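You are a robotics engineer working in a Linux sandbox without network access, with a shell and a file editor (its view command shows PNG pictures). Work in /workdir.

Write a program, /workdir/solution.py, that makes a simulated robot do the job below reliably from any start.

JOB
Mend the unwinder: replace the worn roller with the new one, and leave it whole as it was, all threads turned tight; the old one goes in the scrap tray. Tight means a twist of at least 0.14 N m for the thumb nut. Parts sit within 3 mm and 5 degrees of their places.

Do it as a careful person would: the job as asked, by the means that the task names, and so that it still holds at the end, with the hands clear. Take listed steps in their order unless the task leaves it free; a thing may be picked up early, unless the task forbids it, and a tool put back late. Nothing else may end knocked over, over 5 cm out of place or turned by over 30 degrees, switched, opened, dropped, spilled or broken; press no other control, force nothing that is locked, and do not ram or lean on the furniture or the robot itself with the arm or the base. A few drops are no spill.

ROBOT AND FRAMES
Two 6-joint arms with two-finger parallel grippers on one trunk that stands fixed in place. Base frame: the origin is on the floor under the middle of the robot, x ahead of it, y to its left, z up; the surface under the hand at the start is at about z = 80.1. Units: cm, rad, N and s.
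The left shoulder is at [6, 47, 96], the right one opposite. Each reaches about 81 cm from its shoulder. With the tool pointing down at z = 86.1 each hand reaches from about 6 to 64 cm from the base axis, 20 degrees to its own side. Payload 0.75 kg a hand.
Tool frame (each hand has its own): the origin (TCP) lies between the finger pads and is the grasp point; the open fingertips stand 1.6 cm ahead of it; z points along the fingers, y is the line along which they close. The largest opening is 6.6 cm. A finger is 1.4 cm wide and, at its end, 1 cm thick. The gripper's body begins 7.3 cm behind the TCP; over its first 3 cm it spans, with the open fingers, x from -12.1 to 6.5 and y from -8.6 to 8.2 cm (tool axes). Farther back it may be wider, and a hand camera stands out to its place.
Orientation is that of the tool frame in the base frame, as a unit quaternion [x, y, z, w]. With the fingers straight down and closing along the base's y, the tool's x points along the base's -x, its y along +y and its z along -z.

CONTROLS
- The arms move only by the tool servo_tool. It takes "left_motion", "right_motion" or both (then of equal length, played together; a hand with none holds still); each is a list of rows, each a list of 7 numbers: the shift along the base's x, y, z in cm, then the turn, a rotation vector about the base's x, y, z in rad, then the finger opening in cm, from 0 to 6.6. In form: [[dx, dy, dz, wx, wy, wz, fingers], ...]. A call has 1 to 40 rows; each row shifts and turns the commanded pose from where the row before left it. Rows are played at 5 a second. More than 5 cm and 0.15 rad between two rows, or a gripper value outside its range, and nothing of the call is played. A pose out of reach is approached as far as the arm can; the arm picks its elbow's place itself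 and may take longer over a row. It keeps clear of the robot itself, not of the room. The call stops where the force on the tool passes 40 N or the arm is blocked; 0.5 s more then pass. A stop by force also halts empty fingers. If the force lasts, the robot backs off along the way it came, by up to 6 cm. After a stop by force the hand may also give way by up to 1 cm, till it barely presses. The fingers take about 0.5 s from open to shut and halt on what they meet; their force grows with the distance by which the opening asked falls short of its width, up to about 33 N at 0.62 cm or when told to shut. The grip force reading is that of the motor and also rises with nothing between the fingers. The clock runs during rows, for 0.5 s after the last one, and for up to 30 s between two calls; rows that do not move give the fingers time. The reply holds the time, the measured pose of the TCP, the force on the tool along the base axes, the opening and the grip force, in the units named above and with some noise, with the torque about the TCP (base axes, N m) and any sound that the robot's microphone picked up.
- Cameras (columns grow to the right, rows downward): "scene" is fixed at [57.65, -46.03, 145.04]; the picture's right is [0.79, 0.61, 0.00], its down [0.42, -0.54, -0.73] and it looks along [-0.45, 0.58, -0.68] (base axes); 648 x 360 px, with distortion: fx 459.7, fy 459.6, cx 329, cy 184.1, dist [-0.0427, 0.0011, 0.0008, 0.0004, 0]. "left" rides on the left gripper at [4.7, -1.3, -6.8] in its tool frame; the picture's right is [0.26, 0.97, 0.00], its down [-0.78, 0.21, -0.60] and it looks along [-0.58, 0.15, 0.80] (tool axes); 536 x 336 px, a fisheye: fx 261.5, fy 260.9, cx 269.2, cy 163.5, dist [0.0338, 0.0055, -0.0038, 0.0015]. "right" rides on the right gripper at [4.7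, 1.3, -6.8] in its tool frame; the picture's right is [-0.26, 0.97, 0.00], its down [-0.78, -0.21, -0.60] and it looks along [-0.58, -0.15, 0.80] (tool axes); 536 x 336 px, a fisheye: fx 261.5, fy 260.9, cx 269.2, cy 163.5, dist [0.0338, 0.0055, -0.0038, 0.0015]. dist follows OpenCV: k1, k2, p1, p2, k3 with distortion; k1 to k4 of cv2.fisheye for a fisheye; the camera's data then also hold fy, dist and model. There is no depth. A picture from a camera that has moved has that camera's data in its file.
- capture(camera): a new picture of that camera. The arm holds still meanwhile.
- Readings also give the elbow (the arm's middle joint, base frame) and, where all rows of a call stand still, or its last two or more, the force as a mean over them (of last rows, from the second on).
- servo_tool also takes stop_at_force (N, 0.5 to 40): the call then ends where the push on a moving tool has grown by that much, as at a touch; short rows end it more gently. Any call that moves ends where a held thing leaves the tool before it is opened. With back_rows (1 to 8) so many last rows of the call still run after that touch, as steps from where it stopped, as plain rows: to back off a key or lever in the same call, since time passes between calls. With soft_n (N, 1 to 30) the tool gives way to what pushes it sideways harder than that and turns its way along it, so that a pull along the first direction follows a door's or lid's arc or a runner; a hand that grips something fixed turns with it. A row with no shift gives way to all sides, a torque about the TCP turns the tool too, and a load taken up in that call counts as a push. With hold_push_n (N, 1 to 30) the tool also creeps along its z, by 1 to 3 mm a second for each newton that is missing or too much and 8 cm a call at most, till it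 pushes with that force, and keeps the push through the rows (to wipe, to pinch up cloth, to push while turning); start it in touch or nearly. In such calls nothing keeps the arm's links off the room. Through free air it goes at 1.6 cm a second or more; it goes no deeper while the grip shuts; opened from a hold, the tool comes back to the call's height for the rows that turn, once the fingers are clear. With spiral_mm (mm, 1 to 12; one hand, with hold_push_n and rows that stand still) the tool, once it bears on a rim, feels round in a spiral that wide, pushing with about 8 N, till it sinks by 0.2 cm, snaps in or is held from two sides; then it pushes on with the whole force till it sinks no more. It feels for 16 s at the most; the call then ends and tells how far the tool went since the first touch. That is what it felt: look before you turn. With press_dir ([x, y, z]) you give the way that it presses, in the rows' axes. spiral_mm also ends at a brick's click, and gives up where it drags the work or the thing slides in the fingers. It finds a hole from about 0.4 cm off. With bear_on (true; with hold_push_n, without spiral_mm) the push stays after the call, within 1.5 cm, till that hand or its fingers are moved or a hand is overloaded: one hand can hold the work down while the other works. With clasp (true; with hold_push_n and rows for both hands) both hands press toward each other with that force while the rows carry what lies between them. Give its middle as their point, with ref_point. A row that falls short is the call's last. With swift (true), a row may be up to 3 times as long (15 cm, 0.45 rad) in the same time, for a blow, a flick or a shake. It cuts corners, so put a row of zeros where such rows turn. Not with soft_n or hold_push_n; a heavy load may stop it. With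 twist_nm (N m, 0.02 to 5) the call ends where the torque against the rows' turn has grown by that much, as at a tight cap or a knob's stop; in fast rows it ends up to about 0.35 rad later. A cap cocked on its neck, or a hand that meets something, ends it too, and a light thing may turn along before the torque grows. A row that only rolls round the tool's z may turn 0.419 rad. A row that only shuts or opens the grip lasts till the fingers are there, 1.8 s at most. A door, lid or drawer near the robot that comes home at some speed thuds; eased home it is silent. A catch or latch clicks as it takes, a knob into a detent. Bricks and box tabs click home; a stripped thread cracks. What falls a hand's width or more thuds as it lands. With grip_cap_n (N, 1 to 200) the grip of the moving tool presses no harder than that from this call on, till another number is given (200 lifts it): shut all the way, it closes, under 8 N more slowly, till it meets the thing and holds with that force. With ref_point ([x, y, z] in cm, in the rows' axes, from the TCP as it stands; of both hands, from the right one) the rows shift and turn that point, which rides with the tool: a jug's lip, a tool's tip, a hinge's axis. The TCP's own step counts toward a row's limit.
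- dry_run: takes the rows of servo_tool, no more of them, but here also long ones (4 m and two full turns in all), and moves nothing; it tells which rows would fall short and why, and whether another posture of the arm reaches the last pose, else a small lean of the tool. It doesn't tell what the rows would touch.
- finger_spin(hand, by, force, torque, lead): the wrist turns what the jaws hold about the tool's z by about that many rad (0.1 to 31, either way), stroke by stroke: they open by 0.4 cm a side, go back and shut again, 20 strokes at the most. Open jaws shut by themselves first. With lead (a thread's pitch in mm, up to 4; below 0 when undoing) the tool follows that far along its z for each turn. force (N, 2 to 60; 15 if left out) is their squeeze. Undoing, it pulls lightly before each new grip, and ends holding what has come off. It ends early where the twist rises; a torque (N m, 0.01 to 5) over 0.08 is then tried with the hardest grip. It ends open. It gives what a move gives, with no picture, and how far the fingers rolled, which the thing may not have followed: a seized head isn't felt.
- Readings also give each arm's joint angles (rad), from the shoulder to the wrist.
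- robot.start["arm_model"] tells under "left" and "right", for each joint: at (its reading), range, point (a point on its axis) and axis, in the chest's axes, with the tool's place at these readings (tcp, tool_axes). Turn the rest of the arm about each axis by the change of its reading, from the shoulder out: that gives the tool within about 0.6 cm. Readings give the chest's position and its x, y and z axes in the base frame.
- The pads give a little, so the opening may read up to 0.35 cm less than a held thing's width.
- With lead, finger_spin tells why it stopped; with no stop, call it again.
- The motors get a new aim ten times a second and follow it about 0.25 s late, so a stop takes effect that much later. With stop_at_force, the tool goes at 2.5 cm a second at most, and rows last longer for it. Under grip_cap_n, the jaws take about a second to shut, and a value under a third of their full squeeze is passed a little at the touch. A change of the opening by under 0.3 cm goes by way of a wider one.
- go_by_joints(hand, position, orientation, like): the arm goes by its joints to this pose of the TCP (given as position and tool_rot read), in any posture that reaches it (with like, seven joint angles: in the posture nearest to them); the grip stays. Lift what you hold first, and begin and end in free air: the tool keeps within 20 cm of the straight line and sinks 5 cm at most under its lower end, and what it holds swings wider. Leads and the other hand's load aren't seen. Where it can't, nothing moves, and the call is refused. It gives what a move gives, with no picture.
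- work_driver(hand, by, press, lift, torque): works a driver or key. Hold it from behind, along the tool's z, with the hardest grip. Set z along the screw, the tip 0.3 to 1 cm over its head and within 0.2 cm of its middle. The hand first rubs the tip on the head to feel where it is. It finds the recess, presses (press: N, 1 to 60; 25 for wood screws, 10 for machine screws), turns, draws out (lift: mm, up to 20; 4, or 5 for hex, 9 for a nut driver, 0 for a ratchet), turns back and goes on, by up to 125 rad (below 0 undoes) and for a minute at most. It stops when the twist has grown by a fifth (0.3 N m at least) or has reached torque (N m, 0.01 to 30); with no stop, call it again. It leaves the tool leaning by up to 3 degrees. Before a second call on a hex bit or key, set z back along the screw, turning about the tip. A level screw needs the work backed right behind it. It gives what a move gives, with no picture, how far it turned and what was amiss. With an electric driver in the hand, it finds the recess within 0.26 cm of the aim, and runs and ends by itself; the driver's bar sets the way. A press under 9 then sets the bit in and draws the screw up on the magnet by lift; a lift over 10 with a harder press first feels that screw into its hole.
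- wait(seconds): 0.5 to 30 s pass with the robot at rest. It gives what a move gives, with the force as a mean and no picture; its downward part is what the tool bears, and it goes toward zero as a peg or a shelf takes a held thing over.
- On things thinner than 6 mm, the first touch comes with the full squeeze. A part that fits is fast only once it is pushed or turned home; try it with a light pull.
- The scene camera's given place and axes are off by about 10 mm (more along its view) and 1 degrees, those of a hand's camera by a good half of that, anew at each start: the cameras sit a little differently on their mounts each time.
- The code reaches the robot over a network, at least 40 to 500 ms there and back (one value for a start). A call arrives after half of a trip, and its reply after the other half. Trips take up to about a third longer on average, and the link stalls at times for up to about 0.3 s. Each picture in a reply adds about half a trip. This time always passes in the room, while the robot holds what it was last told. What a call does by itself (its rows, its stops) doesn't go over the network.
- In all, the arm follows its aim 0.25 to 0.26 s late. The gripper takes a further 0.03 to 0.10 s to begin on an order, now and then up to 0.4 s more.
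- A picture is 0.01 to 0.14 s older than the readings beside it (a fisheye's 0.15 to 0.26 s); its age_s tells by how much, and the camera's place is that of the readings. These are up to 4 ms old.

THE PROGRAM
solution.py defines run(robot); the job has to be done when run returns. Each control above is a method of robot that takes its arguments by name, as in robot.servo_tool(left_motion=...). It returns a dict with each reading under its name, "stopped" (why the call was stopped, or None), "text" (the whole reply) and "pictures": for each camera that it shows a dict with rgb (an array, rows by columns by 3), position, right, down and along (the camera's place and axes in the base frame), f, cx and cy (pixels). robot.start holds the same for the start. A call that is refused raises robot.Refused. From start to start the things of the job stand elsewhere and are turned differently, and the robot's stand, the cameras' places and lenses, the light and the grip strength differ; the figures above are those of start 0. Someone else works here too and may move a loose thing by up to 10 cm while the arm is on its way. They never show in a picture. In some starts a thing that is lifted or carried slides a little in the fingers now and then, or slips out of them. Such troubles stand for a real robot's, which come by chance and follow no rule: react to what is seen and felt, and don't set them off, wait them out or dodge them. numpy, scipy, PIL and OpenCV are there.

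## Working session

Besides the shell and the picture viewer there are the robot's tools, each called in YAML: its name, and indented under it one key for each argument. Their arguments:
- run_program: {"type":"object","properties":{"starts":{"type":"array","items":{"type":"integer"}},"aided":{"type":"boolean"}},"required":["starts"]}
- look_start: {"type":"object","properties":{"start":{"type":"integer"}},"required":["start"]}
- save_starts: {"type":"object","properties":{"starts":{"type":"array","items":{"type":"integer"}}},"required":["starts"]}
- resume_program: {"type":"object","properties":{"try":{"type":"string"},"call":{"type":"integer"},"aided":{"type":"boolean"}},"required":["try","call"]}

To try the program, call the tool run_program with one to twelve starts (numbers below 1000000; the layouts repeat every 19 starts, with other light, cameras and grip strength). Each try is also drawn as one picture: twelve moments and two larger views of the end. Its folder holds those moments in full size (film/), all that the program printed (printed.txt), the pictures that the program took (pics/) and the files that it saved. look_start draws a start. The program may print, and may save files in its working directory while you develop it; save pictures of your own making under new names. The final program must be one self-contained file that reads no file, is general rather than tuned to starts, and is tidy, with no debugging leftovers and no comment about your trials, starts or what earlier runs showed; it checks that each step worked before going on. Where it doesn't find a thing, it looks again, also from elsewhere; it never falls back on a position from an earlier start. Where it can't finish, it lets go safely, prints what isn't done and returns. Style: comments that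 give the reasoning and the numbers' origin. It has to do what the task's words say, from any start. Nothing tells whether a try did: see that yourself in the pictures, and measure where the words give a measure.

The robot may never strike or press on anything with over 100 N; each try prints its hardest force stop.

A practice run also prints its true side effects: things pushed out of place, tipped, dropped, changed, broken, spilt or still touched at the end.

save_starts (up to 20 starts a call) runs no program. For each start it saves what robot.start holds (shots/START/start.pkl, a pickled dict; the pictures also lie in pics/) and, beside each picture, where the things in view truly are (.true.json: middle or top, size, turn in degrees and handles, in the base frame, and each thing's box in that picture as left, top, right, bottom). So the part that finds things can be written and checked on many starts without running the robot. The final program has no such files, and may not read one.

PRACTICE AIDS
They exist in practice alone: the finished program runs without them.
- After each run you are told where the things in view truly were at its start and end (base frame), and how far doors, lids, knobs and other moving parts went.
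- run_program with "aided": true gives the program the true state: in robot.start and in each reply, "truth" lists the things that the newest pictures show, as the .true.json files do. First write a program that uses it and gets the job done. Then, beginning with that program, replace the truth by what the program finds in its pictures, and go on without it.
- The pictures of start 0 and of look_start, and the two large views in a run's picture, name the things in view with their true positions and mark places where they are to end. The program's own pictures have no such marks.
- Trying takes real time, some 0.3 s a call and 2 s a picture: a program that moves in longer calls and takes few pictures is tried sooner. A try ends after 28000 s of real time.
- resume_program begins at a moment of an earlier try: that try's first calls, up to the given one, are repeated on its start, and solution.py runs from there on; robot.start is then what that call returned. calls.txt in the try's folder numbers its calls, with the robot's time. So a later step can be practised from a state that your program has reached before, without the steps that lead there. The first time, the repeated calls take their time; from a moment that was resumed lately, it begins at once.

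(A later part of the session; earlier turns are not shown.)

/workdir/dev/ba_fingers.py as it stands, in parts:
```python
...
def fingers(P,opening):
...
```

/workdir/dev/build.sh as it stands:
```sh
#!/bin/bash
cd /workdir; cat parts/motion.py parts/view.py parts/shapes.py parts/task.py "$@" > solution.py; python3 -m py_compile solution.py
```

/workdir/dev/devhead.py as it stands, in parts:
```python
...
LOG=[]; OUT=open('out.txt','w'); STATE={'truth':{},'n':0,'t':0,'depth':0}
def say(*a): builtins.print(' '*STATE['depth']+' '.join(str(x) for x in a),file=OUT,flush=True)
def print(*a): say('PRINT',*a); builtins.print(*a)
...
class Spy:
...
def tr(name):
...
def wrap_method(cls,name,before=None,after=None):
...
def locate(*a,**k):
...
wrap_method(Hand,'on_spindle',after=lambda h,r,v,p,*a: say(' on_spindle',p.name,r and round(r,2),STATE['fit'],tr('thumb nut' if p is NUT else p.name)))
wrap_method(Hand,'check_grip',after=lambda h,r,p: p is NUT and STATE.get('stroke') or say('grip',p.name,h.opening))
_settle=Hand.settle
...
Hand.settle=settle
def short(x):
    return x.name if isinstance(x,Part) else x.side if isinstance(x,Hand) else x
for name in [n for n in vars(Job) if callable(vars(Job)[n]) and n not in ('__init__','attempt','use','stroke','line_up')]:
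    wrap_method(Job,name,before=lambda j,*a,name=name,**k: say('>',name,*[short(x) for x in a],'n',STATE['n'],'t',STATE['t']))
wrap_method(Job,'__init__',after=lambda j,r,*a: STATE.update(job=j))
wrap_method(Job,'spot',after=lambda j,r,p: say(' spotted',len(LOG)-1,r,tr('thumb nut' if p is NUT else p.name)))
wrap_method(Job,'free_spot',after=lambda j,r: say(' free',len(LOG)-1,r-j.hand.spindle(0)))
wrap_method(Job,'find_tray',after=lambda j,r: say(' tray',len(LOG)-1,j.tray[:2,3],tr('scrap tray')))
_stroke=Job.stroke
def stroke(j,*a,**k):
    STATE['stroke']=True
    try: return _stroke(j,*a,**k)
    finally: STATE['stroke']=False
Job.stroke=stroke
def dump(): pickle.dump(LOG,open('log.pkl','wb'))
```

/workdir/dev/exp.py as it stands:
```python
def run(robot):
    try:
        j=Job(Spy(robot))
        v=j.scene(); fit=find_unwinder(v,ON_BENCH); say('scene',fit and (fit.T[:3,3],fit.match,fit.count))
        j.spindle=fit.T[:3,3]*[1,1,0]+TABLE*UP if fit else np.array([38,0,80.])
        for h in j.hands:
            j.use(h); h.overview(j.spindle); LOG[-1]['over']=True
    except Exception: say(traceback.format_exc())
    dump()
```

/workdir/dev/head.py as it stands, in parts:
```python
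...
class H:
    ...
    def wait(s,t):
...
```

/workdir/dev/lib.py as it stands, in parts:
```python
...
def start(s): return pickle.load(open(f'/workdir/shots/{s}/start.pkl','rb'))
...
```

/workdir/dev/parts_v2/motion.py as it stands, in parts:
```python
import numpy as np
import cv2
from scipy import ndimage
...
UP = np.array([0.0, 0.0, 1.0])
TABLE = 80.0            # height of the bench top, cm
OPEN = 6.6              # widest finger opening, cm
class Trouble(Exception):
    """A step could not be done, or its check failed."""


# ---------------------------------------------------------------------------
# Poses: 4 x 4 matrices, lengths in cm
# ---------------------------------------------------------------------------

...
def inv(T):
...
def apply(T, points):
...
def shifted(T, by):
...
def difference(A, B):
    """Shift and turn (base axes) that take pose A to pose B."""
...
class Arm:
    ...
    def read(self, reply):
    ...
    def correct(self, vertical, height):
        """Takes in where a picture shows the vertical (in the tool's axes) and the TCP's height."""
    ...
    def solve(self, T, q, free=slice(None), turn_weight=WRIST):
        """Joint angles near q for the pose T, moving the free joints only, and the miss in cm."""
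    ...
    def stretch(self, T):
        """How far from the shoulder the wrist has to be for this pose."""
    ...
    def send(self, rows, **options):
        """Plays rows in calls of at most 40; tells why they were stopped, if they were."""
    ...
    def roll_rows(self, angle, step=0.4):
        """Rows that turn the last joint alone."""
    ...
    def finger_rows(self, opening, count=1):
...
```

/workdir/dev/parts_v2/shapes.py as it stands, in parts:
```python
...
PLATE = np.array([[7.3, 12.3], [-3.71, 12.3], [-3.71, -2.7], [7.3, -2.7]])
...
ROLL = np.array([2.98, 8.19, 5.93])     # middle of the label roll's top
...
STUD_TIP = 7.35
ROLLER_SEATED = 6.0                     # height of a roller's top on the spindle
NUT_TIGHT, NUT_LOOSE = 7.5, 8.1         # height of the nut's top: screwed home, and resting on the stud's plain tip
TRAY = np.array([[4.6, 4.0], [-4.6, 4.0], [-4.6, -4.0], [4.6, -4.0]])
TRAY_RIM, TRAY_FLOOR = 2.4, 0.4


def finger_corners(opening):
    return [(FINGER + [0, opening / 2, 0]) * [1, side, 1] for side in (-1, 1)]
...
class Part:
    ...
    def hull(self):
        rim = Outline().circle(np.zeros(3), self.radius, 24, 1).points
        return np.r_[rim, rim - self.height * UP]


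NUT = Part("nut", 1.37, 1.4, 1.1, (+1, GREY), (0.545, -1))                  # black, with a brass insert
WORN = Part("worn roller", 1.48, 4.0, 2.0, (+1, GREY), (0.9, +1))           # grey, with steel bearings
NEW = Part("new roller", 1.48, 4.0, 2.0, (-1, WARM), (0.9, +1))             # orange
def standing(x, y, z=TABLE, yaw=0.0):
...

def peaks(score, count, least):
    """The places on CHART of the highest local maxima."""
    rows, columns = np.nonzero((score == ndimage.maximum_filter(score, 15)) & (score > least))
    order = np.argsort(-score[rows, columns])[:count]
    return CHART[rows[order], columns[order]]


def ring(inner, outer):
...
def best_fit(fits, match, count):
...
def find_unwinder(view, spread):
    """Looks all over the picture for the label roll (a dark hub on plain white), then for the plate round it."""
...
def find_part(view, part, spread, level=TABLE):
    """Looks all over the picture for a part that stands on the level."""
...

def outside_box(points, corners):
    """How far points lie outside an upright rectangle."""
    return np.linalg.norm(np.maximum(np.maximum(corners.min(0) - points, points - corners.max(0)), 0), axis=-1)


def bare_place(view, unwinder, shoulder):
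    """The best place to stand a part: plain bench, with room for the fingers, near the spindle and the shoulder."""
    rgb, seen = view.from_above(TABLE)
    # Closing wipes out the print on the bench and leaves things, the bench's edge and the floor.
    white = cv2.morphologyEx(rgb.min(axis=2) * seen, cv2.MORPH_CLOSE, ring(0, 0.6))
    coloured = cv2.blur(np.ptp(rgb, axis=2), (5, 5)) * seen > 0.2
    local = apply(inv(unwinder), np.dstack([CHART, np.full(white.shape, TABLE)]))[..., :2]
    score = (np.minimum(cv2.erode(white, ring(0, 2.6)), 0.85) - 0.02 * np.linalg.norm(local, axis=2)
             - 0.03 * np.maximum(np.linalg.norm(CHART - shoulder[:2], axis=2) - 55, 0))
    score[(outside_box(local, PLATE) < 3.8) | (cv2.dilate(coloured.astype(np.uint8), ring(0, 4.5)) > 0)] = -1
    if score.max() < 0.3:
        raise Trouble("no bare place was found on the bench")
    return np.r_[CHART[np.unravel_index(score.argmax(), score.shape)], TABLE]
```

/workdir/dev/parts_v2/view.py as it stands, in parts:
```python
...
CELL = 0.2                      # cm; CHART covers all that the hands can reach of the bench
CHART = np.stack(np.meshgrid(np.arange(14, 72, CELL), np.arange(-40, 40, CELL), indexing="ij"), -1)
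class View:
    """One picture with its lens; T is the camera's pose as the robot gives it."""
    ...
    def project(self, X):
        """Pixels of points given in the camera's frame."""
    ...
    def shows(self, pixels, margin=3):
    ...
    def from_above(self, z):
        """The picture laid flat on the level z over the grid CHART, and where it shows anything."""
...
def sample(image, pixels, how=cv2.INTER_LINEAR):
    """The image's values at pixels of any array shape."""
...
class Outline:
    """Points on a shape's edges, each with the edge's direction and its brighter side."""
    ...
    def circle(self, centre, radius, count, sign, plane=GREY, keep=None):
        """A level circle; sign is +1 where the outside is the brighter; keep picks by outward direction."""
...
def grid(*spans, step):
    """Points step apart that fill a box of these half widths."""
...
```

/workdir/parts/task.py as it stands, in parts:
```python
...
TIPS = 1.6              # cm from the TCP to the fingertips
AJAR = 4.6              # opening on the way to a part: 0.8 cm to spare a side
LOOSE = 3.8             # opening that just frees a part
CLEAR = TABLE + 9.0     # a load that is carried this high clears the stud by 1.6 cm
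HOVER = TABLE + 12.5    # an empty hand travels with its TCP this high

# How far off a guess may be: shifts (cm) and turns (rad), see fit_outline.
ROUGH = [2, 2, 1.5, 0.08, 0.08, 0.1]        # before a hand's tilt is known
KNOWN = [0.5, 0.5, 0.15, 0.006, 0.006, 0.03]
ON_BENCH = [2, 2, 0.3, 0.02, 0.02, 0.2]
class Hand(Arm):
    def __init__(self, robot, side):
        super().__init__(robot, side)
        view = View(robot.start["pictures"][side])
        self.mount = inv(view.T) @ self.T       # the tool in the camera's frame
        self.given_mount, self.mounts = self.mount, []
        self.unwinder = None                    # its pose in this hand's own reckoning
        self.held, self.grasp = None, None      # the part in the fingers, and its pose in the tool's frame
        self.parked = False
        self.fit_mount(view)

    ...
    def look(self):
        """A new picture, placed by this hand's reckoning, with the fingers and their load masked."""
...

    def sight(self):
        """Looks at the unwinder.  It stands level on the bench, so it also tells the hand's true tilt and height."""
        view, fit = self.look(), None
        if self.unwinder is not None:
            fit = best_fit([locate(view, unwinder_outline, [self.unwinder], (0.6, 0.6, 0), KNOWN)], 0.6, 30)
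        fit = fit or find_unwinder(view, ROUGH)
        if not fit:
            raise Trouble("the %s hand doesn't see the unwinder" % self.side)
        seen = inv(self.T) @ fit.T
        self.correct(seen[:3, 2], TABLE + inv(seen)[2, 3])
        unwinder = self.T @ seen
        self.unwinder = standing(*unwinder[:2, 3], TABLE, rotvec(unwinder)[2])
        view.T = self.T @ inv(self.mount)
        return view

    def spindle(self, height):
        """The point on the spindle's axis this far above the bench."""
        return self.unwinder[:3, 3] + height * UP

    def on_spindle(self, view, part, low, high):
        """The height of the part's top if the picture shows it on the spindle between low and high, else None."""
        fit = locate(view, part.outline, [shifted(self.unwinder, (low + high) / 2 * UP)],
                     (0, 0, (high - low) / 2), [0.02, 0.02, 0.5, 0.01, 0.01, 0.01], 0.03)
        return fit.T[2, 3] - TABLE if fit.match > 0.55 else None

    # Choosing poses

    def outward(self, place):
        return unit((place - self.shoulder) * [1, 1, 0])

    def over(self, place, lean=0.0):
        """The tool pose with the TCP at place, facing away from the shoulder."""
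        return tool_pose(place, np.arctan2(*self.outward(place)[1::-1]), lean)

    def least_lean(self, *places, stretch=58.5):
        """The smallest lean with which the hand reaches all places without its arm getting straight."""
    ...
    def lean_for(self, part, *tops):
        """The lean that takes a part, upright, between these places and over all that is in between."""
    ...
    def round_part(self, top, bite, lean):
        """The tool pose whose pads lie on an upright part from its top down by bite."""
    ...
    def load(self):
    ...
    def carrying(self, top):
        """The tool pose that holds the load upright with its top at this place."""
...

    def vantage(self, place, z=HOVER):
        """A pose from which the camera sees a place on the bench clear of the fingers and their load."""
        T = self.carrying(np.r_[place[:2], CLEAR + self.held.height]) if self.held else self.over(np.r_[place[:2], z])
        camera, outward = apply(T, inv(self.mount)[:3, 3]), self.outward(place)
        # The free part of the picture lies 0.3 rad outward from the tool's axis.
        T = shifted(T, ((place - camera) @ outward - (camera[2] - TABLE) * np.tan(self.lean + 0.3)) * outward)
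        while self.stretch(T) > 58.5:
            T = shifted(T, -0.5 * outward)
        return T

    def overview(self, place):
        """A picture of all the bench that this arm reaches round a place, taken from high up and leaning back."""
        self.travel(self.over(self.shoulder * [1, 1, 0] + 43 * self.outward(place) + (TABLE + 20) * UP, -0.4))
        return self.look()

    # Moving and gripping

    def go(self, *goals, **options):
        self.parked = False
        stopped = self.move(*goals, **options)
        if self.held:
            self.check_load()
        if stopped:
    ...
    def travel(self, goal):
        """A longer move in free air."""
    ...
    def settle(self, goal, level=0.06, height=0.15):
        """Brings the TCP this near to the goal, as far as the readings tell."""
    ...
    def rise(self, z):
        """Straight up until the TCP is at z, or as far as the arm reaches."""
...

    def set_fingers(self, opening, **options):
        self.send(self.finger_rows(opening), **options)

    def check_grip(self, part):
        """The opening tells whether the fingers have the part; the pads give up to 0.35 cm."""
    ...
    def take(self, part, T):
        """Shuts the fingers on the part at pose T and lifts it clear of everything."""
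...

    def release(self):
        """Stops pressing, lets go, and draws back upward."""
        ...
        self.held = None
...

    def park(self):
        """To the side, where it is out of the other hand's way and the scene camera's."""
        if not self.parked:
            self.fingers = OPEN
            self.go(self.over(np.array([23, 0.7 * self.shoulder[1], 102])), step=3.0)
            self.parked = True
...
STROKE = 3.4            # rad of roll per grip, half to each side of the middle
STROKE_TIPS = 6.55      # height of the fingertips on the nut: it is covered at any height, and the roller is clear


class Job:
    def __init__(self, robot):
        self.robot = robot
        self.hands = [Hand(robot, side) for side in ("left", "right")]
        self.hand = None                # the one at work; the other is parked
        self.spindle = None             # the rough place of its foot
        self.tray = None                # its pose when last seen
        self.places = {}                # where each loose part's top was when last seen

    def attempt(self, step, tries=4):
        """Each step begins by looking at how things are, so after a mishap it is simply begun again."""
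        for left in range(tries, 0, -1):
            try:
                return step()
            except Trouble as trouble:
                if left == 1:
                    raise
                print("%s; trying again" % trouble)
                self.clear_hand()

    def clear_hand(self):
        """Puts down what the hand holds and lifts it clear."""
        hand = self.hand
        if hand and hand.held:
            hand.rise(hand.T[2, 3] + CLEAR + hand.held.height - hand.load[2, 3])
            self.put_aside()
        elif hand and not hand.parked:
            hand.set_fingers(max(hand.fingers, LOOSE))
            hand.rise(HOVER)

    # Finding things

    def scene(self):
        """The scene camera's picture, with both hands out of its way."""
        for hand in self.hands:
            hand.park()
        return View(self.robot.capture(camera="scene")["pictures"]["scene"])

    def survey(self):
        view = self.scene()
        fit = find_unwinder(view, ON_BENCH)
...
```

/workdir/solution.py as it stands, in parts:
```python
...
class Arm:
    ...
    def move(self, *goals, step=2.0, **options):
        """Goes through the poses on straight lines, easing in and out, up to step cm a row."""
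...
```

```bash
cd /workdir && python3 - <<'E'
p='parts/shapes.py'; s=open(p).read()
i=s.index('def outside_box')
s=s[:i]+'''def outside_box(points, corners):
    """How far points lie outside an upright rectangle."""
    return np.linalg.norm(np.maximum(np.maximum(corners.min(0) - points, points - corners.max(0)), 0), axis=-1)


def tray_filled(view, tray):
    """The share of the tray's opening through which something other than its own red shows."""
    opening = np.insert(grid(*(TRAY[0] - 1.0), step=CELL), 2, TRAY_RIM, axis=1)
    pixels = view.project(apply(inv(view.T) @ tray, opening))
    red, green, _ = sample(view.rgb, pixels[view.shows(pixels)]).T
    return np.sum(green > 0.75 * red) / len(pixels)


def bare_place(view, unwinder, shoulder):
    """The best place beside the unwinder to stand a part, and the radius of bare bench round it."""
    rgb, seen = view.from_above(TABLE)
    from_plate = outside_box(apply(inv(unwinder), np.insert(CHART, 2, TABLE, axis=2))[..., :2], PLATE)
    # Closing wipes out the print on the bench and leaves things, the bench's edge and the darker floor.
    white = cv2.morphologyEx(rgb.min(axis=2) * seen, cv2.MORPH_CLOSE, ring(0, 0.6))
    bare = (white > 0.72 * np.percentile(white[(from_plate > 0.5) & (from_plate < 6)], 85)) & seen & (from_plate > 0)
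    bare &= cv2.blur(np.ptp(rgb, axis=2), (5, 5)) < 0.2
    room = np.minimum(ndimage.distance_transform_edt(bare) * CELL, ROOMY + 1)
    # The bench's edge is toward the robot, so nothing goes nearer to the robot than the plate stands.
    front = apply(unwinder, np.insert(PLATE, 2, 0, axis=1))[:, 0].min()
    room[(CHART[..., 0] < front) | (from_plate > 9) | (np.linalg.norm(CHART - shoulder[:2], axis=2) > 57)] = 0
    score = room - 0.05 * np.linalg.norm(CHART - unwinder[:2, 3], axis=2)
    best = np.unravel_index(score.argmax(), score.shape)
    return np.r_[CHART[best], TABLE], room[best]
'''
s=s.replace('''TRAY_RIM, TRAY_FLOOR = 2.4, 0.4
''','''TRAY_RIM, TRAY_FLOOR = 2.4, 0.4

ROOMY = 4.5                             # this much bare bench all round a part leaves room for the open fingers
''')
open(p,'w').write(s)

p='parts/task.py'; s=open(p).read()
a=s.index('    def sight(self):'); b=s.index('    def spindle(self, height):')
s=s[:a]+'''    def sight(self):
        """Looks at the unwinder.  It stands level on the bench, so it also tells the hand's true tilt and height."""
        view, fit = self.look(), None
        for box, spread in ((0.6, KNOWN), (4.0, ROUGH))[not self.levelled:]:
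            fit = fit or best_fit([locate(view, unwinder_outline, [self.unwinder], (box, box, 0), spread)], 0.7, 30)
        fit = fit or find_unwinder(view, ROUGH)
        # The readings are up to 6 degrees and 1 cm off; a fit that asks for twice that is a false one.
        if not fit or fit.T[2, 2] < np.cos(0.2) or abs(fit.T[2, 3] - TABLE) > 3:
            self.levelled = False
            raise Trouble("the %s hand doesn't see the unwinder" % self.side)
        seen = inv(self.T) @ fit.T
        self.correct(seen[:3, 2], TABLE + inv(seen)[2, 3])
        self.unwinder, self.levelled = on_bench(self.T @ seen), True
        view.T = self.T @ inv(self.mount)
        return view

'''+s[b:]
s=s.replace('''        self.unwinder = None                    # its pose in this hand's own reckoning
''','''        self.unwinder = None                    # its pose in this hand's own reckoning
        self.levelled = False                   # whether a look at it has shown the hand's tilt
''')
a=s.index('    def vantage(self'); b=s.index('    # Moving and gripping')
s=s[:a]+'''    def vantage(self, place, z=HOVER):
        """A pose at the height z from which the camera sees a place on the bench clear of the fingers."""
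        outward = self.outward(place)
        for lean in np.arange(max(self.lean, 0), 1.0, 0.04):
            T = self.over(np.r_[place[:2], z], lean)
            camera = apply(T, inv(self.mount)[:3, 3])
            # The free part of the picture lies 0.3 rad outward from the tool's axis.
            T = shifted(T, ((place - camera) @ outward - (camera[2] - TABLE) * np.tan(lean + 0.3)) * outward)
            if self.stretch(T) <= 58.5:
                break
        return T

    def view(self, place, z=HOVER):
        """Goes to the vantage for a place and gives the picture."""
        self.travel(self.vantage(place, z))
        return self.look()

'''+s[b:]
s=s.replace('''            self.fingers = OPEN
            self.go(self.over(np.array([23''','''            self.fingers = 0.0 if self.held else OPEN
            self.go(self.over(np.array([23''')
s=s.replace('''HOVER = TABLE + 12.5    # an empty hand travels with its TCP this high
''','''HOVER = TABLE + 12.6    # the TCP's height on the way: a roller in the fingers is then at CLEAR
HIGH = TABLE + 30.0     # from here a hand's camera sees all the things of the job at once
''')
s=s.replace('''    def release(self):''','''    def twist(self, readings):
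        """The mean torque with which the last joint does up a thread; one reading has 0.03 N m of noise."""
        torques = [self.robot.wait(seconds=0.5)[self.side + "_torque"] for _ in range(readings - 1)]
        return -np.mean(torques + [self.reply[self.side + "_torque"]], axis=0) @ self.T[:3, 2]

    def release(self):''')
a=s.index('class Job:'); 
s=s[:a]+'''class Job:
    def __init__(self, robot):
        self.robot = robot
        self.hands = [Hand(robot, side) for side in ("left", "right")]
        self.hand = None                # the one at work; the other is parked
        self.poses = {}                 # of each thing when it was last seen

    def attempt(self, step, tries=4):
        """Each step begins by looking at how things are, so after a mishap it is simply begun again."""
        for left in range(tries, 0, -1):
            try:
                self.clear_hand()
                return step()
            except Trouble as trouble:
                if left == 1:
                    raise
                print("%s; trying again" % trouble)

    def clear_hand(self):
        """Puts down what the hand holds and lifts it clear."""
        hand = self.hand
        if hand and hand.held:
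            hand.rise(hand.T[2, 3] + CLEAR + hand.held.height - hand.load[2, 3])
            self.put_down(self.free_spot([hand]))
        elif hand and hand.T[2, 3] < HOVER - 1.5:
            hand.set_fingers(max(hand.fingers, LOOSE))
            hand.rise(HOVER)

    # Finding things

    def wide_views(self):
        """Pictures of the whole workplace, each taken only when the one before wasn't enough."""
        for hand in self.hands:
            hand.park()
        yield View(self.robot.capture(camera="scene")["pictures"]["scene"])
        for distance in (52, 38, 64):
            for hand in self.hands:
                if not hand.held and any(other.held for other in self.hands):
                    continue
                self.switch(hand).fingers = 0.0 if hand.held else OPEN
                middle = self.poses[UNWINDER][:3, 3] if UNWINDER in self.poses else np.r_[CHART.mean((0, 1)), TABLE]
                yield hand.view(hand.shoulder + distance * hand.outward(middle), HIGH)

    def leads(self, thing):
        """Poses at which to look closely for a thing: where it was, then wherever a wide picture shows it."""
        if thing in self.poses:
            yield self.poses[thing]
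        for view in self.wide_views():
            fit = thing.find(view, ON_BENCH)
            if fit:
                yield fit.T
        raise Trouble("the %s wasn't found" % thing.name)

    def switch(self, hand):
        for other in self.hands:
            if other is not hand:
                other.park()
        self.hand = hand
        return hand

    def use(self, hand):
        """Puts this hand to work.  Its first look goes to the unwinder, to learn its own tilt."""
        if not self.switch(hand).levelled:
            hand.unwinder = on_bench(self.poses[UNWINDER])
            hand.travel(hand.vantage(apply(hand.unwinder, ROLL / 2), HOVER + 4.5))
            hand.sight()
        return hand

    def choose(self, cost):
        """Puts to work the hand with the least cost, given as a lean; changing hands counts for a little."""
        if self.hand and self.hand.held:
            return self.use(self.hand)
        return self.use(min(self.hands, key=lambda hand: cost(hand) - 0.05 * (hand is self.hand)))

    def spindle(self, height):
        return np.r_[self.poses[UNWINDER][:2, 3], TABLE + height]

    def visit(self, hand=None):
        """Brings a hand over the spindle, by default the one that stands best to it, and gives its picture."""
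        for self.poses[UNWINDER] in self.leads(UNWINDER):
            try:
                if hand:
                    self.use(hand)
                else:
                    self.choose(lambda hand: hand.stretch(hand.over(self.spindle(NUT_LOOSE))) / 40)
                self.hand.fingers = 0.0 if self.hand.held else AJAR
                self.hand.travel(self.hand.vantage(self.hand.spindle(0) + self.hand.outward(self.hand.spindle(0))))
                view = self.hand.sight()
            except Unseen:
                continue
            self.poses[UNWINDER] = self.hand.unwinder
            return view

    def spot(self, thing, cost):
        """Finds a thing with the camera of the hand whose cost at its place is least; gives the picture."""
        for T in self.leads(thing):
            hand = self.choose(lambda hand: cost(hand, T[:3, 3]))
            hand.fingers = 0.0 if hand.held else OPEN
            view = hand.view(T[:3, 3], HOVER + 2)
            fit = thing.find(view, ON_BENCH)
            if fit:
                self.poses[thing] = fit.T
                return view

    def free_spot(self, hands):
        """A bare place beside the unwinder; the first of these hands that sees a roomy one is put to work."""
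        offers = []
        for hand in hands:
            self.use(hand).fingers = 0.0 if hand.held else OPEN
            middle = apply(hand.unwinder, np.r_[PLATE.mean(0), 0])
            offers.append(bare_place(hand.view(middle - 7 * hand.outward(middle), HIGH), hand.unwinder, hand.shoulder))
            if offers[-1][1] >= ROOMY:
                break
        (place, room), hand = max(zip(offers, hands), key=lambda offer: offer[0][1])
        if room < 2.5:
            raise Trouble("there is no bare place on the bench")
        self.use(hand)
        return place

    # Moving parts

    def pick_up(self, part, goal):
        """Takes a part from the bench so that it can be carried upright to goal."""
        self.spot(part, lambda hand, top: hand.lean_for(part, top, goal))
        hand, top = self.hand, self.poses[part][:3, 3]
        lean = hand.lean_for(part, top, goal)
        hand.fingers = AJAR
        hand.go(hand.round_part(np.r_[top[:2], HOVER - 1], part.bite, lean))
        for above in (3.5, 0.0):
            hand.settle(hand.round_part(top + above * UP, part.bite, lean), 0.15, 0.2)
            fit = locate(hand.look(), part.outline, [standing(*top)], (0.8, 0.8, 0), ON_BENCH, 0.08)
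            if fit.match < 0.6:
                raise Trouble("the %s isn't where it was" % part.name)
            top = fit.T[:3, 3]
        hand.settle(hand.round_part(top, part.bite, lean), 0.12)
        hand.take(part, standing(*top))

    def pull_off(self, part, height, goal):
        """Takes a part off the spindle so that it can be carried upright to goal."""
        hand = self.hand
        self.visit(hand)
        lean = hand.lean_for(part, hand.spindle(height), goal)
        hand.go(hand.round_part(hand.spindle(HOVER - TABLE - 1), part.bite, lean))
        hand.settle(hand.round_part(hand.spindle(height + 3), part.bite, lean), 0.2, 0.3)
        hand.sight()
        for _ in range(2):
            hand.settle(hand.round_part(hand.spindle(height), part.bite, lean), 0.1)
            hand.sight()
        self.poses[part] = standing(*hand.spindle(height))
        hand.take(part, self.poses[part])

    def put_down(self, foot):
        """Stands the load on the place foot.  Aimed 0.6 cm deeper, the soft arm presses with some 3 N."""
        hand, part = self.hand, self.hand.held
        top = foot + part.height * UP
        self.poses[part] = standing(*top)
        hand.go(hand.carrying(np.r_[top[:2], CLEAR + part.height]))
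        hand.go(hand.carrying(top + 1.5 * UP), step=1.0)
        hand.look()
        hand.go(hand.carrying(top - 0.6 * UP), step=0.4)
        if hand.load[2, 3] > top[2] + 0.8:
            raise Trouble("something is in the way of the %s" % part.name)
        hand.release()
        hand.rise(HOVER)

    def put_on(self, seat):
        """Lowers the load over the stud until its top is at the height seat."""
        hand, part = self.hand, self.hand.held
        hand.travel(hand.carrying(hand.spindle(CLEAR - TABLE + part.height)))
        hand.sight()
        for _ in range(4):
            for _ in range(4):
                hand.settle(hand.carrying(hand.spindle(STUD_TIP + 0.45 + part.height)))
                hand.sight()
                if np.linalg.norm((apply(hand.load, -part.height * UP) - hand.spindle(0))[:2]) < 0.08:
                    break
            # A load that comes to rest on the tip is slid to the middle under light pressure.
            entered = max(seat, ROLLER_SEATED - 0.6 + part.height)
            for _ in range(3):
                hand.go(hand.carrying(hand.spindle(entered - 0.4)), step=0.3)
                hand.sight()
                if hand.load[2, 3] - TABLE < entered + 0.3:
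                    break
            else:
                hand.rise(hand.T[2, 3] + TABLE + STUD_TIP + 0.6 + part.height - hand.load[2, 3])
                continue
            if entered > seat:
                hand.go(hand.carrying(hand.spindle(seat - 0.5)), step=0.5)
            hand.release()
            hand.rise(HOVER)
            return
        raise Trouble("the %s doesn't go onto the spindle" % part.name)

    # Turning the nut

    def line_up(self):
        """Puts the open fingers round the nut, with the tool's axis on the spindle's; gives the nut's height."""
        hand = self.hand
        for _ in range(4):
            height = hand.nut_height(hand.sight())
            if height is None:
                raise Trouble("the nut isn't on the stud")
            place = hand.spindle(STROKE_TIPS + TIPS)
            goal = hand.over(place, hand.least_lean(place, stretch=59.8))
            if hand.T[2, 3] > place[2] + 2.5:
                hand.settle(shifted(goal, 1.8 * UP), 0.15, 0.3)
                continue
            far = np.linalg.norm(difference(hand.T, goal)[:3]) > 0.6
            hand.settle(goal, 0.08)
            if not far:
                break
        return height

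    def grip_nut(self, way, grip):
        """Winds the wrist back for a stroke, way being +1 to do the nut up, and shuts the fingers."""
        hand = self.hand
        hand.send(hand.finger_rows(LOOSE) + hand.roll_rows(-way * STROKE / 2 - hand.roll) + hand.finger_rows(LOOSE, 2)
                  + hand.finger_rows(0.0), grip_cap_n=grip)
        hand.check_grip(NUT)

    def leave_nut(self):
        hand = self.hand
        hand.send(hand.finger_rows(LOOSE) + hand.roll_rows(-hand.roll) + hand.finger_rows(LOOSE, 2))

    def stroke(self, way, grip=200, **options):
        """Turns the nut by one stroke; tells whether the twist ended it."""
        self.grip_nut(way, grip)
        stopped = self.hand.send(self.hand.roll_rows(way * STROKE) + self.hand.finger_rows(0.0, 2), **options)
        self.leave_nut()
        return stopped

    def run_down(self):
        """Spins the nut down to its seat with a light grip, which can't hurt a thread that has begun askew."""
        height = self.line_up()
        for _ in range(14):
            if height < NUT_TIGHT + 0.06:
                return
            stopped = any(self.stroke(+1, 10, twist_nm=0.1) for _ in range(2))
            height = self.line_up()
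            if stopped and height < NUT_TIGHT + 0.15:
                return
            if stopped:
                self.stroke(-1)
        raise Trouble("the nut doesn't run down the thread")

    def tighten(self):
        """Turns the nut on in small steps until it takes TWIST."""
        hand = self.hand
        for _ in range(5):
            hand.send(hand.roll_rows(0.2, 0.05) + hand.finger_rows(LOOSE, 2))
            friction = hand.twist(6)
            self.grip_nut(+1, 200)
            tight = False
            while hand.roll < STROKE / 2 and not tight:
                if hand.send(hand.roll_rows(0.12, 0.05) + hand.finger_rows(0.0, 2)):
                    break
                tight = hand.twist(1) - friction > TWIST and hand.twist(5) - friction > TWIST
            self.leave_nut()
            height = self.line_up()
            if tight and height < NUT_TIGHT + 0.12:
                return
        raise Trouble("the nut doesn't get tight")

    # The steps

    def nut_off(self):
        view = self.visit()
        if self.hand.nut_height(view) is None:
            if not self.hand.seated(view, WORN):
                raise Trouble("neither the nut nor the worn roller is seen on the spindle")
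            return
        # Six turns free it; then it rests on the stud's plain tip and rises no more.
        for _ in range(10):
            height = self.line_up()
            self.stroke(-1)
            self.stroke(-1)
            if height > NUT_LOOSE - 0.08:
                break
        else:
            raise Trouble("the nut doesn't come undone")
        height = self.line_up()
        self.clear_hand()
        place = self.free_spot(sorted(self.hands, key=lambda hand: hand is not self.hand))
        self.pull_off(NUT, height, place + NUT.height * UP)
        self.put_down(place)

    def worn_to_tray(self):
        def cost(hand, tray):
            return hand.lean_for(WORN, self.spindle(ROLLER_SEATED), np.r_[tray[:2], TABLE + TRAY_FLOOR + WORN.height])

        for _ in range(3):
            view = self.spot(SCRAP_TRAY, cost)
            tray = on_bench(self.poses[SCRAP_TRAY])
            if tray_filled(view, tray) > 0.08:
                return
            goal = apply(tray, (TRAY_FLOOR + WORN.height) * UP)
            view = self.visit(self.hand)
            if self.hand.seated(view, WORN):
                self.pull_off(WORN, ROLLER_SEATED, goal)
            else:
                self.pick_up(WORN, goal)
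            self.spot(SCRAP_TRAY, cost)
            self.put_down(apply(on_bench(self.poses[SCRAP_TRAY]), TRAY_FLOOR * UP))
        raise Trouble("the worn roller isn't in the tray")

    def new_on(self):
        for _ in range(3):
            view = self.visit(self.hand)
            if self.hand.seated(view, NEW):
                return
            self.pick_up(NEW, self.spindle(STUD_TIP + NEW.height))
            self.put_on(ROLLER_SEATED)
        raise Trouble("the new roller isn't seated")

    def nut_on(self):
        view = self.visit(self.hand)
        if self.hand.nut_height(view) is None:
            self.pick_up(NUT, self.spindle(STUD_TIP + NUT.height))
            self.put_on(NUT_LOOSE)
        self.visit()
        self.run_down()
        self.tighten()


def run(robot):
    job = Job(robot)
    steps = [(job.nut_off, "taking the thumb nut off"), (job.worn_to_tray, "putting the worn roller in the scrap tray"),
             (job.new_on, "fitting the new roller"), (job.nut_on, "doing the thumb nut up tight")]
    try:
        while steps:
            job.attempt(steps[0][0])
            steps.pop(0)
        print("Done: the new roller is on, the nut is tight and the worn roller is in the tray.")
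    except (Trouble, robot.Refused) as trouble:
        print("Giving up, as %s. Not done: %s." % (trouble, "; ".join(words for _, words in steps)))
    job.attempt(job.hand.park)
'''
s=s.replace('''STROKE_TIPS = 6.55 ''','''TWIST = 0.22            # N m beyond the wrist's own friction: half as much again as the 0.14 asked for
STROKE_TIPS = 6.55 ''')
s=s.replace('''    # Choosing poses
''','''    def nut_height(self, view):
        return self.on_spindle(view, NUT, NUT_TIGHT - 0.3, NUT_LOOSE + 0.3)

    def seated(self, view, roller):
        return self.on_spindle(view, roller, ROLLER_SEATED - 0.2, ROLLER_SEATED + 0.2) is not None

    # Choosing poses
''')
s=s.replace('''            raise Trouble("the %s hand doesn't see''','''            raise Unseen("the %s hand doesn't see''')
open(p,'w').write(s)

p='parts/motion.py'; s=open(p).read()
s=s.replace('''    """A step could not be done, or its check failed."""
''','''    """A step could not be done, or its check failed."""


class Unseen(Trouble):
    """The unwinder isn't where it was expected."""
''')
open(p,'w').write(s)

p='parts/shapes.py'; s=open(p).read()
s=s.replace('''def peaks(''','''def on_bench(T):
    """The pose T set level on the bench."""
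    return standing(*T[:2, 3], TABLE, np.arctan2(T[1, 0], T[0, 0]))


def peaks(''')
s=s.replace('''        rim = Outline().circle(np.zeros(3), self.radius, 24, 1).points
        return np.r_[rim, rim - self.height * UP]
''','''        rim = Outline().circle(np.zeros(3), self.radius, 24, 1).points
        return np.r_[rim, rim - self.height * UP]

    def find(self, view, spread):
        return find_part(view, self, spread)
''')
s=s.replace('''def outside_box(''','''Thing = namedtuple("Thing", "name find")
UNWINDER, SCRAP_TRAY = Thing("unwinder", find_unwinder), Thing("scrap tray", find_tray)


def outside_box(''')
open(p,'w').write(s)
p='parts/motion.py'; s=open(p).read()
s=s.replace('import numpy as np\n','from collections import namedtuple\n\nimport numpy as np\n',1)
open(p,'w').write(s)

p='dev/devhead.py'; s=open(p).read()
a=s.index("def short(x):"); b=s.index("_stroke=Job.stroke")
s=s[:a]+'''def short(x):
    return x.name if isinstance(x,(Part,Thing)) else x.side if isinstance(x,Hand) else '' if callable(x) or isinstance(x,list) else x
for name in [n for n in vars(Job) if callable(vars(Job)[n]) and n not in ('__init__','attempt','use','stroke','line_up','switch','choose','spindle','leads','wide_views','grip_nut','leave_nut','clear_hand')]:
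    wrap_method(Job,name,before=lambda j,*a,name=name,**k: say('>',name,*[short(x) for x in a],'n',STATE['n'],'t',STATE['t']))
wrap_method(Job,'__init__',after=lambda j,r,*a: STATE.update(job=j))
def tname(p): return 'thumb nut' if p is NUT else p.name
wrap_method(Job,'spot',after=lambda j,r,p,c: say(' spotted',len(LOG)-1,j.hand.side[0],j.poses[p][:3,3],tr(tname(p))))
wrap_method(Job,'free_spot',after=lambda j,r,h: say(' free',len(LOG)-1,j.hand.side[0],r-j.hand.spindle(0)))
def wrap_fn(name,after):
    f=globals()[name]
    def g(*a,**k):
        r=f(*a,**k); after(r,*a,**k); return r
    globals()[name]=g
wrap_fn('bare_place',lambda r,*a: say(' bare',len(LOG)-1,r))
wrap_fn('tray_filled',lambda r,*a: say(' filled',len(LOG)-1,round(r,3)))
wrap_method(Hand,'twist',after=lambda h,r,n: n>1 and say(' twist',round(r,3),'roll',round(h.roll,2),tr('thumb nut')))
'''+s[b:]
s=s.replace("lambda h,r,p: p is NUT and STATE.get('stroke') or","lambda h,r,p: p is NUT and abs(h.roll)>1 or")
s+='''_run=run
def run(robot):
    try: main(Spy(robot))
    except Exception: say(traceback.format_exc())
    say('END',STATE['n'],STATE['t'],{k:tr(k) for k in ('thumb nut','new roller','worn roller','scrap tray','unwinder')})
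    dump()
main=_run
'''
open(p,'w').write(s)
E
dev/build.sh dev/devhead.py && export OMP_NUM_THREADS=1 && python3 - <<'E'
exec(open('dev/lib.py').read())
class R: start=start(1)
for side in ('left','right'):
    h=Hand(R,side)
    for d in (38,52,64,72):
      for z in (HOVER,HIGH):
        T=h.vantage(h.shoulder+d*h.outward(np.array([39,0,80.])),z); q,miss=h.solve(T,h.q)
        print(side,d,z,T[:3,3],round(np.arccos(-T[2,2]),2),q,round(miss,2),round(h.stretch(T),1))
E
```

```text
left 38 92.6 [27.16 16.87 92.6 ] 0.0 [ 0.96  0.12  1.88 -0.    1.14 -0.  ] 0.0 40.4
left 38 110.0 [ 24.07  21.28 110.  ] 0.0 [ 0.96 -0.14  1.6  -0.    1.69 -0.  ] 0.0 46.3
left 52 92.6 [35.2   5.41 92.6 ] 0.0 [ 0.96  0.57  1.18 -0.    1.39 -0.  ] 0.0 53.5
left 52 110.0 [ 32.11   9.82 110.  ] 0.0 [ 0.96  0.38  0.91 -0.    1.85 -0.  ] 0.0 56.7
left 64 92.6 [40.52 -2.16 92.6 ] 0.2 [ 0.96  0.83  0.74 -0.    1.38 -0.  ] 0.0 58.4
left 64 110.0 [ 35.06   5.62 110.  ] 0.2 [ 0.96  0.43  0.84 -0.    1.67 -0.  ] 0.0 57.4
left 72 92.6 [42.78 -5.38 92.6 ] 0.44 [ 0.96  0.79  0.85 -0.    1.06 -0.  ] 0.0 57.4
left 72 110.0 [ 36.9   3.  110. ] 0.32 [ 0.96  0.47  0.8  -0.    1.55 -0.  ] 0.0 57.8
right 38 92.6 [ 26.83 -17.33  92.6 ] 0.0 [ 0.96  0.1   1.9  -0.    1.14 -0.  ] 0.0 39.9
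right 38 110.0 [ 23.74 -21.73 110.  ] 0.0 [ 0.96 -0.16  1.62 -0.    1.69 -0.  ] 0.0 45.9
right 52 92.6 [34.88 -5.87 92.6 ] 0.0 [ 0.96  0.55  1.21 -0.    1.38 -0.  ] 0.0 52.9
right 52 110.0 [ 31.78 -10.28 110.  ] 0.0 [ 0.96  0.35  0.95 -0.    1.84 -0.  ] 0.0 56.3
right 64 92.6 [40.17  1.66 92.6 ] 0.2 [ 0.96  0.79  0.8  -0.    1.35 -0.  ] 0.0 57.8
right 64 110.0 [ 34.7   -6.12 110.  ] 0.2 [ 0.96  0.4   0.89 -0.    1.65 -0.  ] 0.0 57.0
right 72 92.6 [42.82  5.44 92.6 ] 0.4 [ 0.96  0.84  0.75 -0.    1.15 -0.  ] 0.0 58.3
right 72 110.0 [ 36.52  -3.54 110.  ] 0.32 [ 0.96  0.43  0.86 -0.    1.53 -0.  ] 0.0 57.3
```

```bash
cd /workdir && python3 - <<'E'
p='parts/task.py'; s=open(p).read()
s=s.replace('''    def view(self, place, z=HOVER):
        """Goes to the vantage for a place and gives the picture."""
        self.travel(self.vantage(place, z))
        return self.look()
''','''    def look_at(self, place, z):
        """Goes to the vantage for a place and gives the picture."""
        self.spread(OPEN)
        self.travel(self.vantage(place, z))
        return self.look()
''')
s=s.replace('''    def set_fingers(self''','''    def spread(self, opening):
        """Empty fingers go to this opening with the next move."""
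        if not self.held:
            self.fingers = opening

    def set_fingers(self''')
s=s.replace("            self.fingers = 0.0 if self.held else OPEN\n","            self.spread(OPEN)\n")
s=s.replace("                self.switch(hand).fingers = 0.0 if hand.held else OPEN\n","")
s=s.replace("yield hand.view(","yield self.switch(hand).look_at(")
s=s.replace("                self.hand.fingers = 0.0 if self.hand.held else AJAR\n","                self.hand.spread(AJAR)\n")
s=s.replace("            hand.fingers = 0.0 if hand.held else OPEN\n","").replace("view = hand.view(","view = hand.look_at(")
s=s.replace("            self.use(hand).fingers = 0.0 if hand.held else OPEN\n            middle = apply(hand.unwinder,","            middle = apply(self.use(hand).unwinder,")
s=s.replace("""            offers.append(bare_place(hand.view(middle - 7 * hand.outward(middle), HIGH), hand.unwinder, hand.shoulder))
""","""            view = hand.look_at(middle - 7 * hand.outward(middle), HIGH)
            offers.append(bare_place(view, hand.unwinder, hand.shoulder))
""")
s=s.replace("        hand.fingers = AJAR\n","        hand.spread(AJAR)\n")
open(p,'w').write(s)
E
grep -n "fingers = \|\.view(" parts/task.py; dev/build.sh dev/devhead.py; python3 -m pyflakes solution.py 2>&1 | head
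```

```text
200:            self.fingers = opening
python3.13: No module named pyflakes
```

run_program:
  starts: [2,14,31,38]
  aided: true

```text
start 2: the program ran to its end; ended at 589 s after 329 calls; force stops 0; side effects: none; picture: runs/019_start2/film.png
truly, at the start (base frame, cm): new roller middle [38.3, -13.7, 82.0], turned 30.0 degrees; thumb nut middle [44.2, -3.3, 86.8], turned -90.0 degrees; worn roller middle [44.2, -3.3, 84.0], turned -90.0 degrees; scrap tray top [46.7, -16.8, 80.4], turned 78.0 degrees; unwinder middle [46.0, 1.5, 83.7], turned -90.0 degrees; scrap tray middle [46.7, -16.8, 81.2], turned 78.0 degrees; read button middle [63.2, -0.2, 81.4], slid to -0.0 (shut 0.0, open 0.4)
truly, at the end (base frame, cm): new roller middle [43.9, -3.3, 84.0], turned 32.0 degrees; thumb nut middle [43.9, -3.4, 86.8], turned -113.0 degrees; worn roller middle [47.0, -17.2, 82.4], turned -105.0 degrees; scrap tray top [47.0, -16.6, 80.4], turned 78.0 degrees; scrap tray middle [47.0, -16.6, 81.2], turned 78.0 degrees; unwinder middle [45.8, 1.4, 83.7], turned -92.0 degrees
truly, parts that move: read button slides from 0 (shut) to 4 (open) mm: -0 at the start, -0 to -0 on the way, -0 at the end; shaker power switch turns from 0 (shut) to 60 (open) degrees: 0 at the start, 0 to 0 on the way, 0 at the end; shaker speed dial turns from 0 (shut) to 300 (open) degrees: 0 at the start, 0 to 0 on the way, 0 at the end; labeller power switch turns from 0 (shut) to 60 (open) degrees: 60 at the start, 60 to 60 on the way, 60 at the end
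the new roller isn't where it was; trying again
the nut isn't on the stud; trying again
Done: the new roller is on, the nut is tight and the worn roller is in the tray.

start 14: the program ran to its end; ended at 663 s after 342 calls; force stops 0; side effects: none; picture: runs/019_start14/film.png
truly, at the start (base frame, cm): new roller middle [35.4, 0.2, 82.0], turned 19.0 degrees; thumb nut middle [39.2, 11.7, 86.8], turned -90.0 degrees; worn roller middle [39.2, 11.7, 84.0], turned -90.0 degrees; scrap tray top [48.0, 1.0, 80.4], turned -90.0 degrees; unwinder middle [41.0, 16.5, 83.7], turned -90.0 degrees; read button middle [58.2, 14.8, 81.4], slid to -0.0 (shut 0.0, open 0.4); scrap tray middle [48.0, 1.0, 81.2], turned -90.0 degrees; reagent reservoir middle [62.0, 1.5, 81.5], turned -94.0 degrees; well plate lid middle [62.0, 48.8, 81.7], turned -93.0 degrees; six-well plate middle [62.0, 48.8, 81.0], turned -93.0 degrees; shaker power switch middle [77.4, 16.8, 86.1], turned to 0.0 degrees (shut 0.0, open 60.0)
truly, at the end (base frame, cm): new roller middle [39.2, 11.6, 84.0], turned 25.0 degrees; thumb nut middle [39.2, 11.6, 86.8], turned 51.0 degrees; worn roller middle [48.0, 0.9, 82.4], turned -93.0 degrees; scrap tray top [48.2, 0.8, 80.4], turned -90.0 degrees; unwinder middle [41.0, 16.4, 83.7], turned -90.0 degrees; read button middle [58.2, 14.8, 81.4], slid to -0.0 (shut 0.0, open 0.4)
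truly, parts that move: read button slides from 0 (shut) to 4 (open) mm: -0 at the start, -0 to -0 on the way, -0 at the end; shaker power switch turns from 0 (shut) to 60 (open) degrees: 0 at the start, 0 to 0 on the way, 0 at the end; shaker speed dial turns from 0 (shut) to 300 (open) degrees: 0 at the start, 0 to 0 on the way, 0 at the end; labeller power switch turns from 0 (shut) to 60 (open) degrees: 60 at the start, 60 to 60 on the way, 60 at the end; shaker platform turns from 0 (shut) to 360 (open) degrees: 0 at the start, 0 to 0 on the way, 0 at the end; shaker eccentric turns from 0 (shut) to 360 (open) degrees: -0 at the start, -0 to -0 on the way, -0 at the end
Done: the new roller is on, the nut is tight and the worn roller is in the tray.

start 31: the program ran to its end; ended at 580 s after 280 calls; force stops 0; side effects: none; picture: runs/019_start31/film.png
truly, at the start (base frame, cm): new roller middle [57.8, 11.2, 82.0], turned -165.0 degrees; thumb nut middle [44.2, 6.7, 86.8], turned -90.0 degrees; worn roller middle [44.2, 6.7, 84.0], turned -90.0 degrees; scrap tray top [44.9, -6.1, 80.4], turned -47.0 degrees; scrap tray middle [44.9, -6.1, 81.2], turned -47.0 degrees; unwinder middle [46.0, 11.5, 83.7], turned -90.0 degrees
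truly, at the end (base frame, cm): new roller middle [57.8, 11.2, 82.0], turned -165.0 degrees; thumb nut middle [42.5, 24.6, 80.7], turned 120.0 degrees; worn roller middle [51.8, 27.3, 82.0], turned -68.0 degrees; scrap tray top [44.9, -6.1, 80.4], turned -47.0 degrees; unwinder middle [45.9, 11.5, 83.7], turned -90.0 degrees; scrap tray middle [44.9, -6.1, 81.2], turned -47.0 degrees
truly, parts that move: read button slides from 0 (shut) to 4 (open) mm: -0 at the start, -0 to -0 on the way, -0 at the end; shaker power switch turns from 0 (shut) to 60 (open) degrees: 0 at the start, 0 to 0 on the way, 0 at the end; shaker speed dial turns from 0 (shut) to 300 (open) degrees: 0 at the start, 0 to 0 on the way, 0 at the end; labeller power switch turns from 0 (shut) to 60 (open) degrees: 60 at the start, 60 to 60 on the way, 60 at the end
the scrap tray wasn't found; trying again
the worn roller wasn't found; trying again
the worn roller wasn't found; trying again
Giving up, as the worn roller wasn't found. Not done: putting the worn roller in the scrap tray; fitting the new roller; doing the thumb nut up tight.

start 38: the program ran to its end; ended at 661 s after 307 calls; force stops 0; side effects: none; picture: runs/019_start38/film.png
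truly, at the start (base frame, cm): new roller middle [42.0, 6.6, 82.0], turned -75.0 degrees; thumb nut middle [29.2, -3.3, 86.8], turned -90.0 degrees; worn roller middle [29.2, -3.3, 84.0], turned -90.0 degrees; scrap tray top [27.3, -14.3, 80.4], turned 93.0 degrees; unwinder middle [31.0, 1.5, 83.7], turned -90.0 degrees; read button middle [48.2, -0.2, 81.4], slid to -0.0 (shut 0.0, open 0.4); scrap tray middle [27.3, -14.3, 81.2], turned 93.0 degrees; reagent reservoir middle [52.0, -13.5, 81.5], turned -94.0 degrees; wash bottle middle [63.5, -17.4, 90.5], turned 110.0 degrees; well plate lid middle [52.0, 33.8, 81.7], turned -93.0 degrees; six-well plate middle [52.0, 33.8, 81.0], turned -93.0 degrees; shaker power switch middle [67.4, 1.8, 86.1], turned to 0.0 degrees (shut 0.0, open 60.0); lab beaker middle [69.5, 11.5, 84.7], turned -90.0 degrees; twelve-well plate middle [66.8, 24.0, 81.0], turned -89.0 degrees
truly, at the end (base frame, cm): new roller middle [29.2, -3.4, 84.0], turned -92.0 degrees; thumb nut middle [29.2, -3.3, 86.8], turned 77.0 degrees; worn roller middle [27.2, -14.3, 82.4], turned -95.0 degrees; scrap tray top [27.4, -14.1, 80.4], turned 93.0 degrees; scrap tray middle [27.4, -14.1, 81.2], turned 93.0 degrees; well plate lid middle [52.0, 33.8, 81.7], turned -93.0 degrees; six-well plate middle [52.0, 33.8, 81.0], turned -93.0 degrees; unwinder middle [31.0, 1.5, 83.7], turned -90.0 degrees; reagent reservoir middle [52.0, -13.5, 81.5], turned -94.0 degrees
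truly, parts that move: read button slides from 0 (shut) to 4 (open) mm: -0 at the start, -0 to -0 on the way, -0 at the end; shaker power switch turns from 0 (shut) to 60 (open) degrees: 0 at the start, 0 to 0 on the way, 0 at the end; labeller power switch turns from 0 (shut) to 60 (open) degrees: 60 at the start, 60 to 60 on the way, 60 at the end; shaker speed dial turns from 0 (shut) to 300 (open) degrees: 0 at the start, 0 to 0 on the way, 0 at the end; shaker platform turns from 0 (shut) to 360 (open) degrees: 0 at the start, 0 to 0 on the way, 0 at the end; shaker eccentric turns from 0 (shut) to 360 (open) degrees: -0 at the start, -0 to -0 on the way, -0 at the end
Done: the new roller is on, the nut is tight and the worn roller is in the tray.
```

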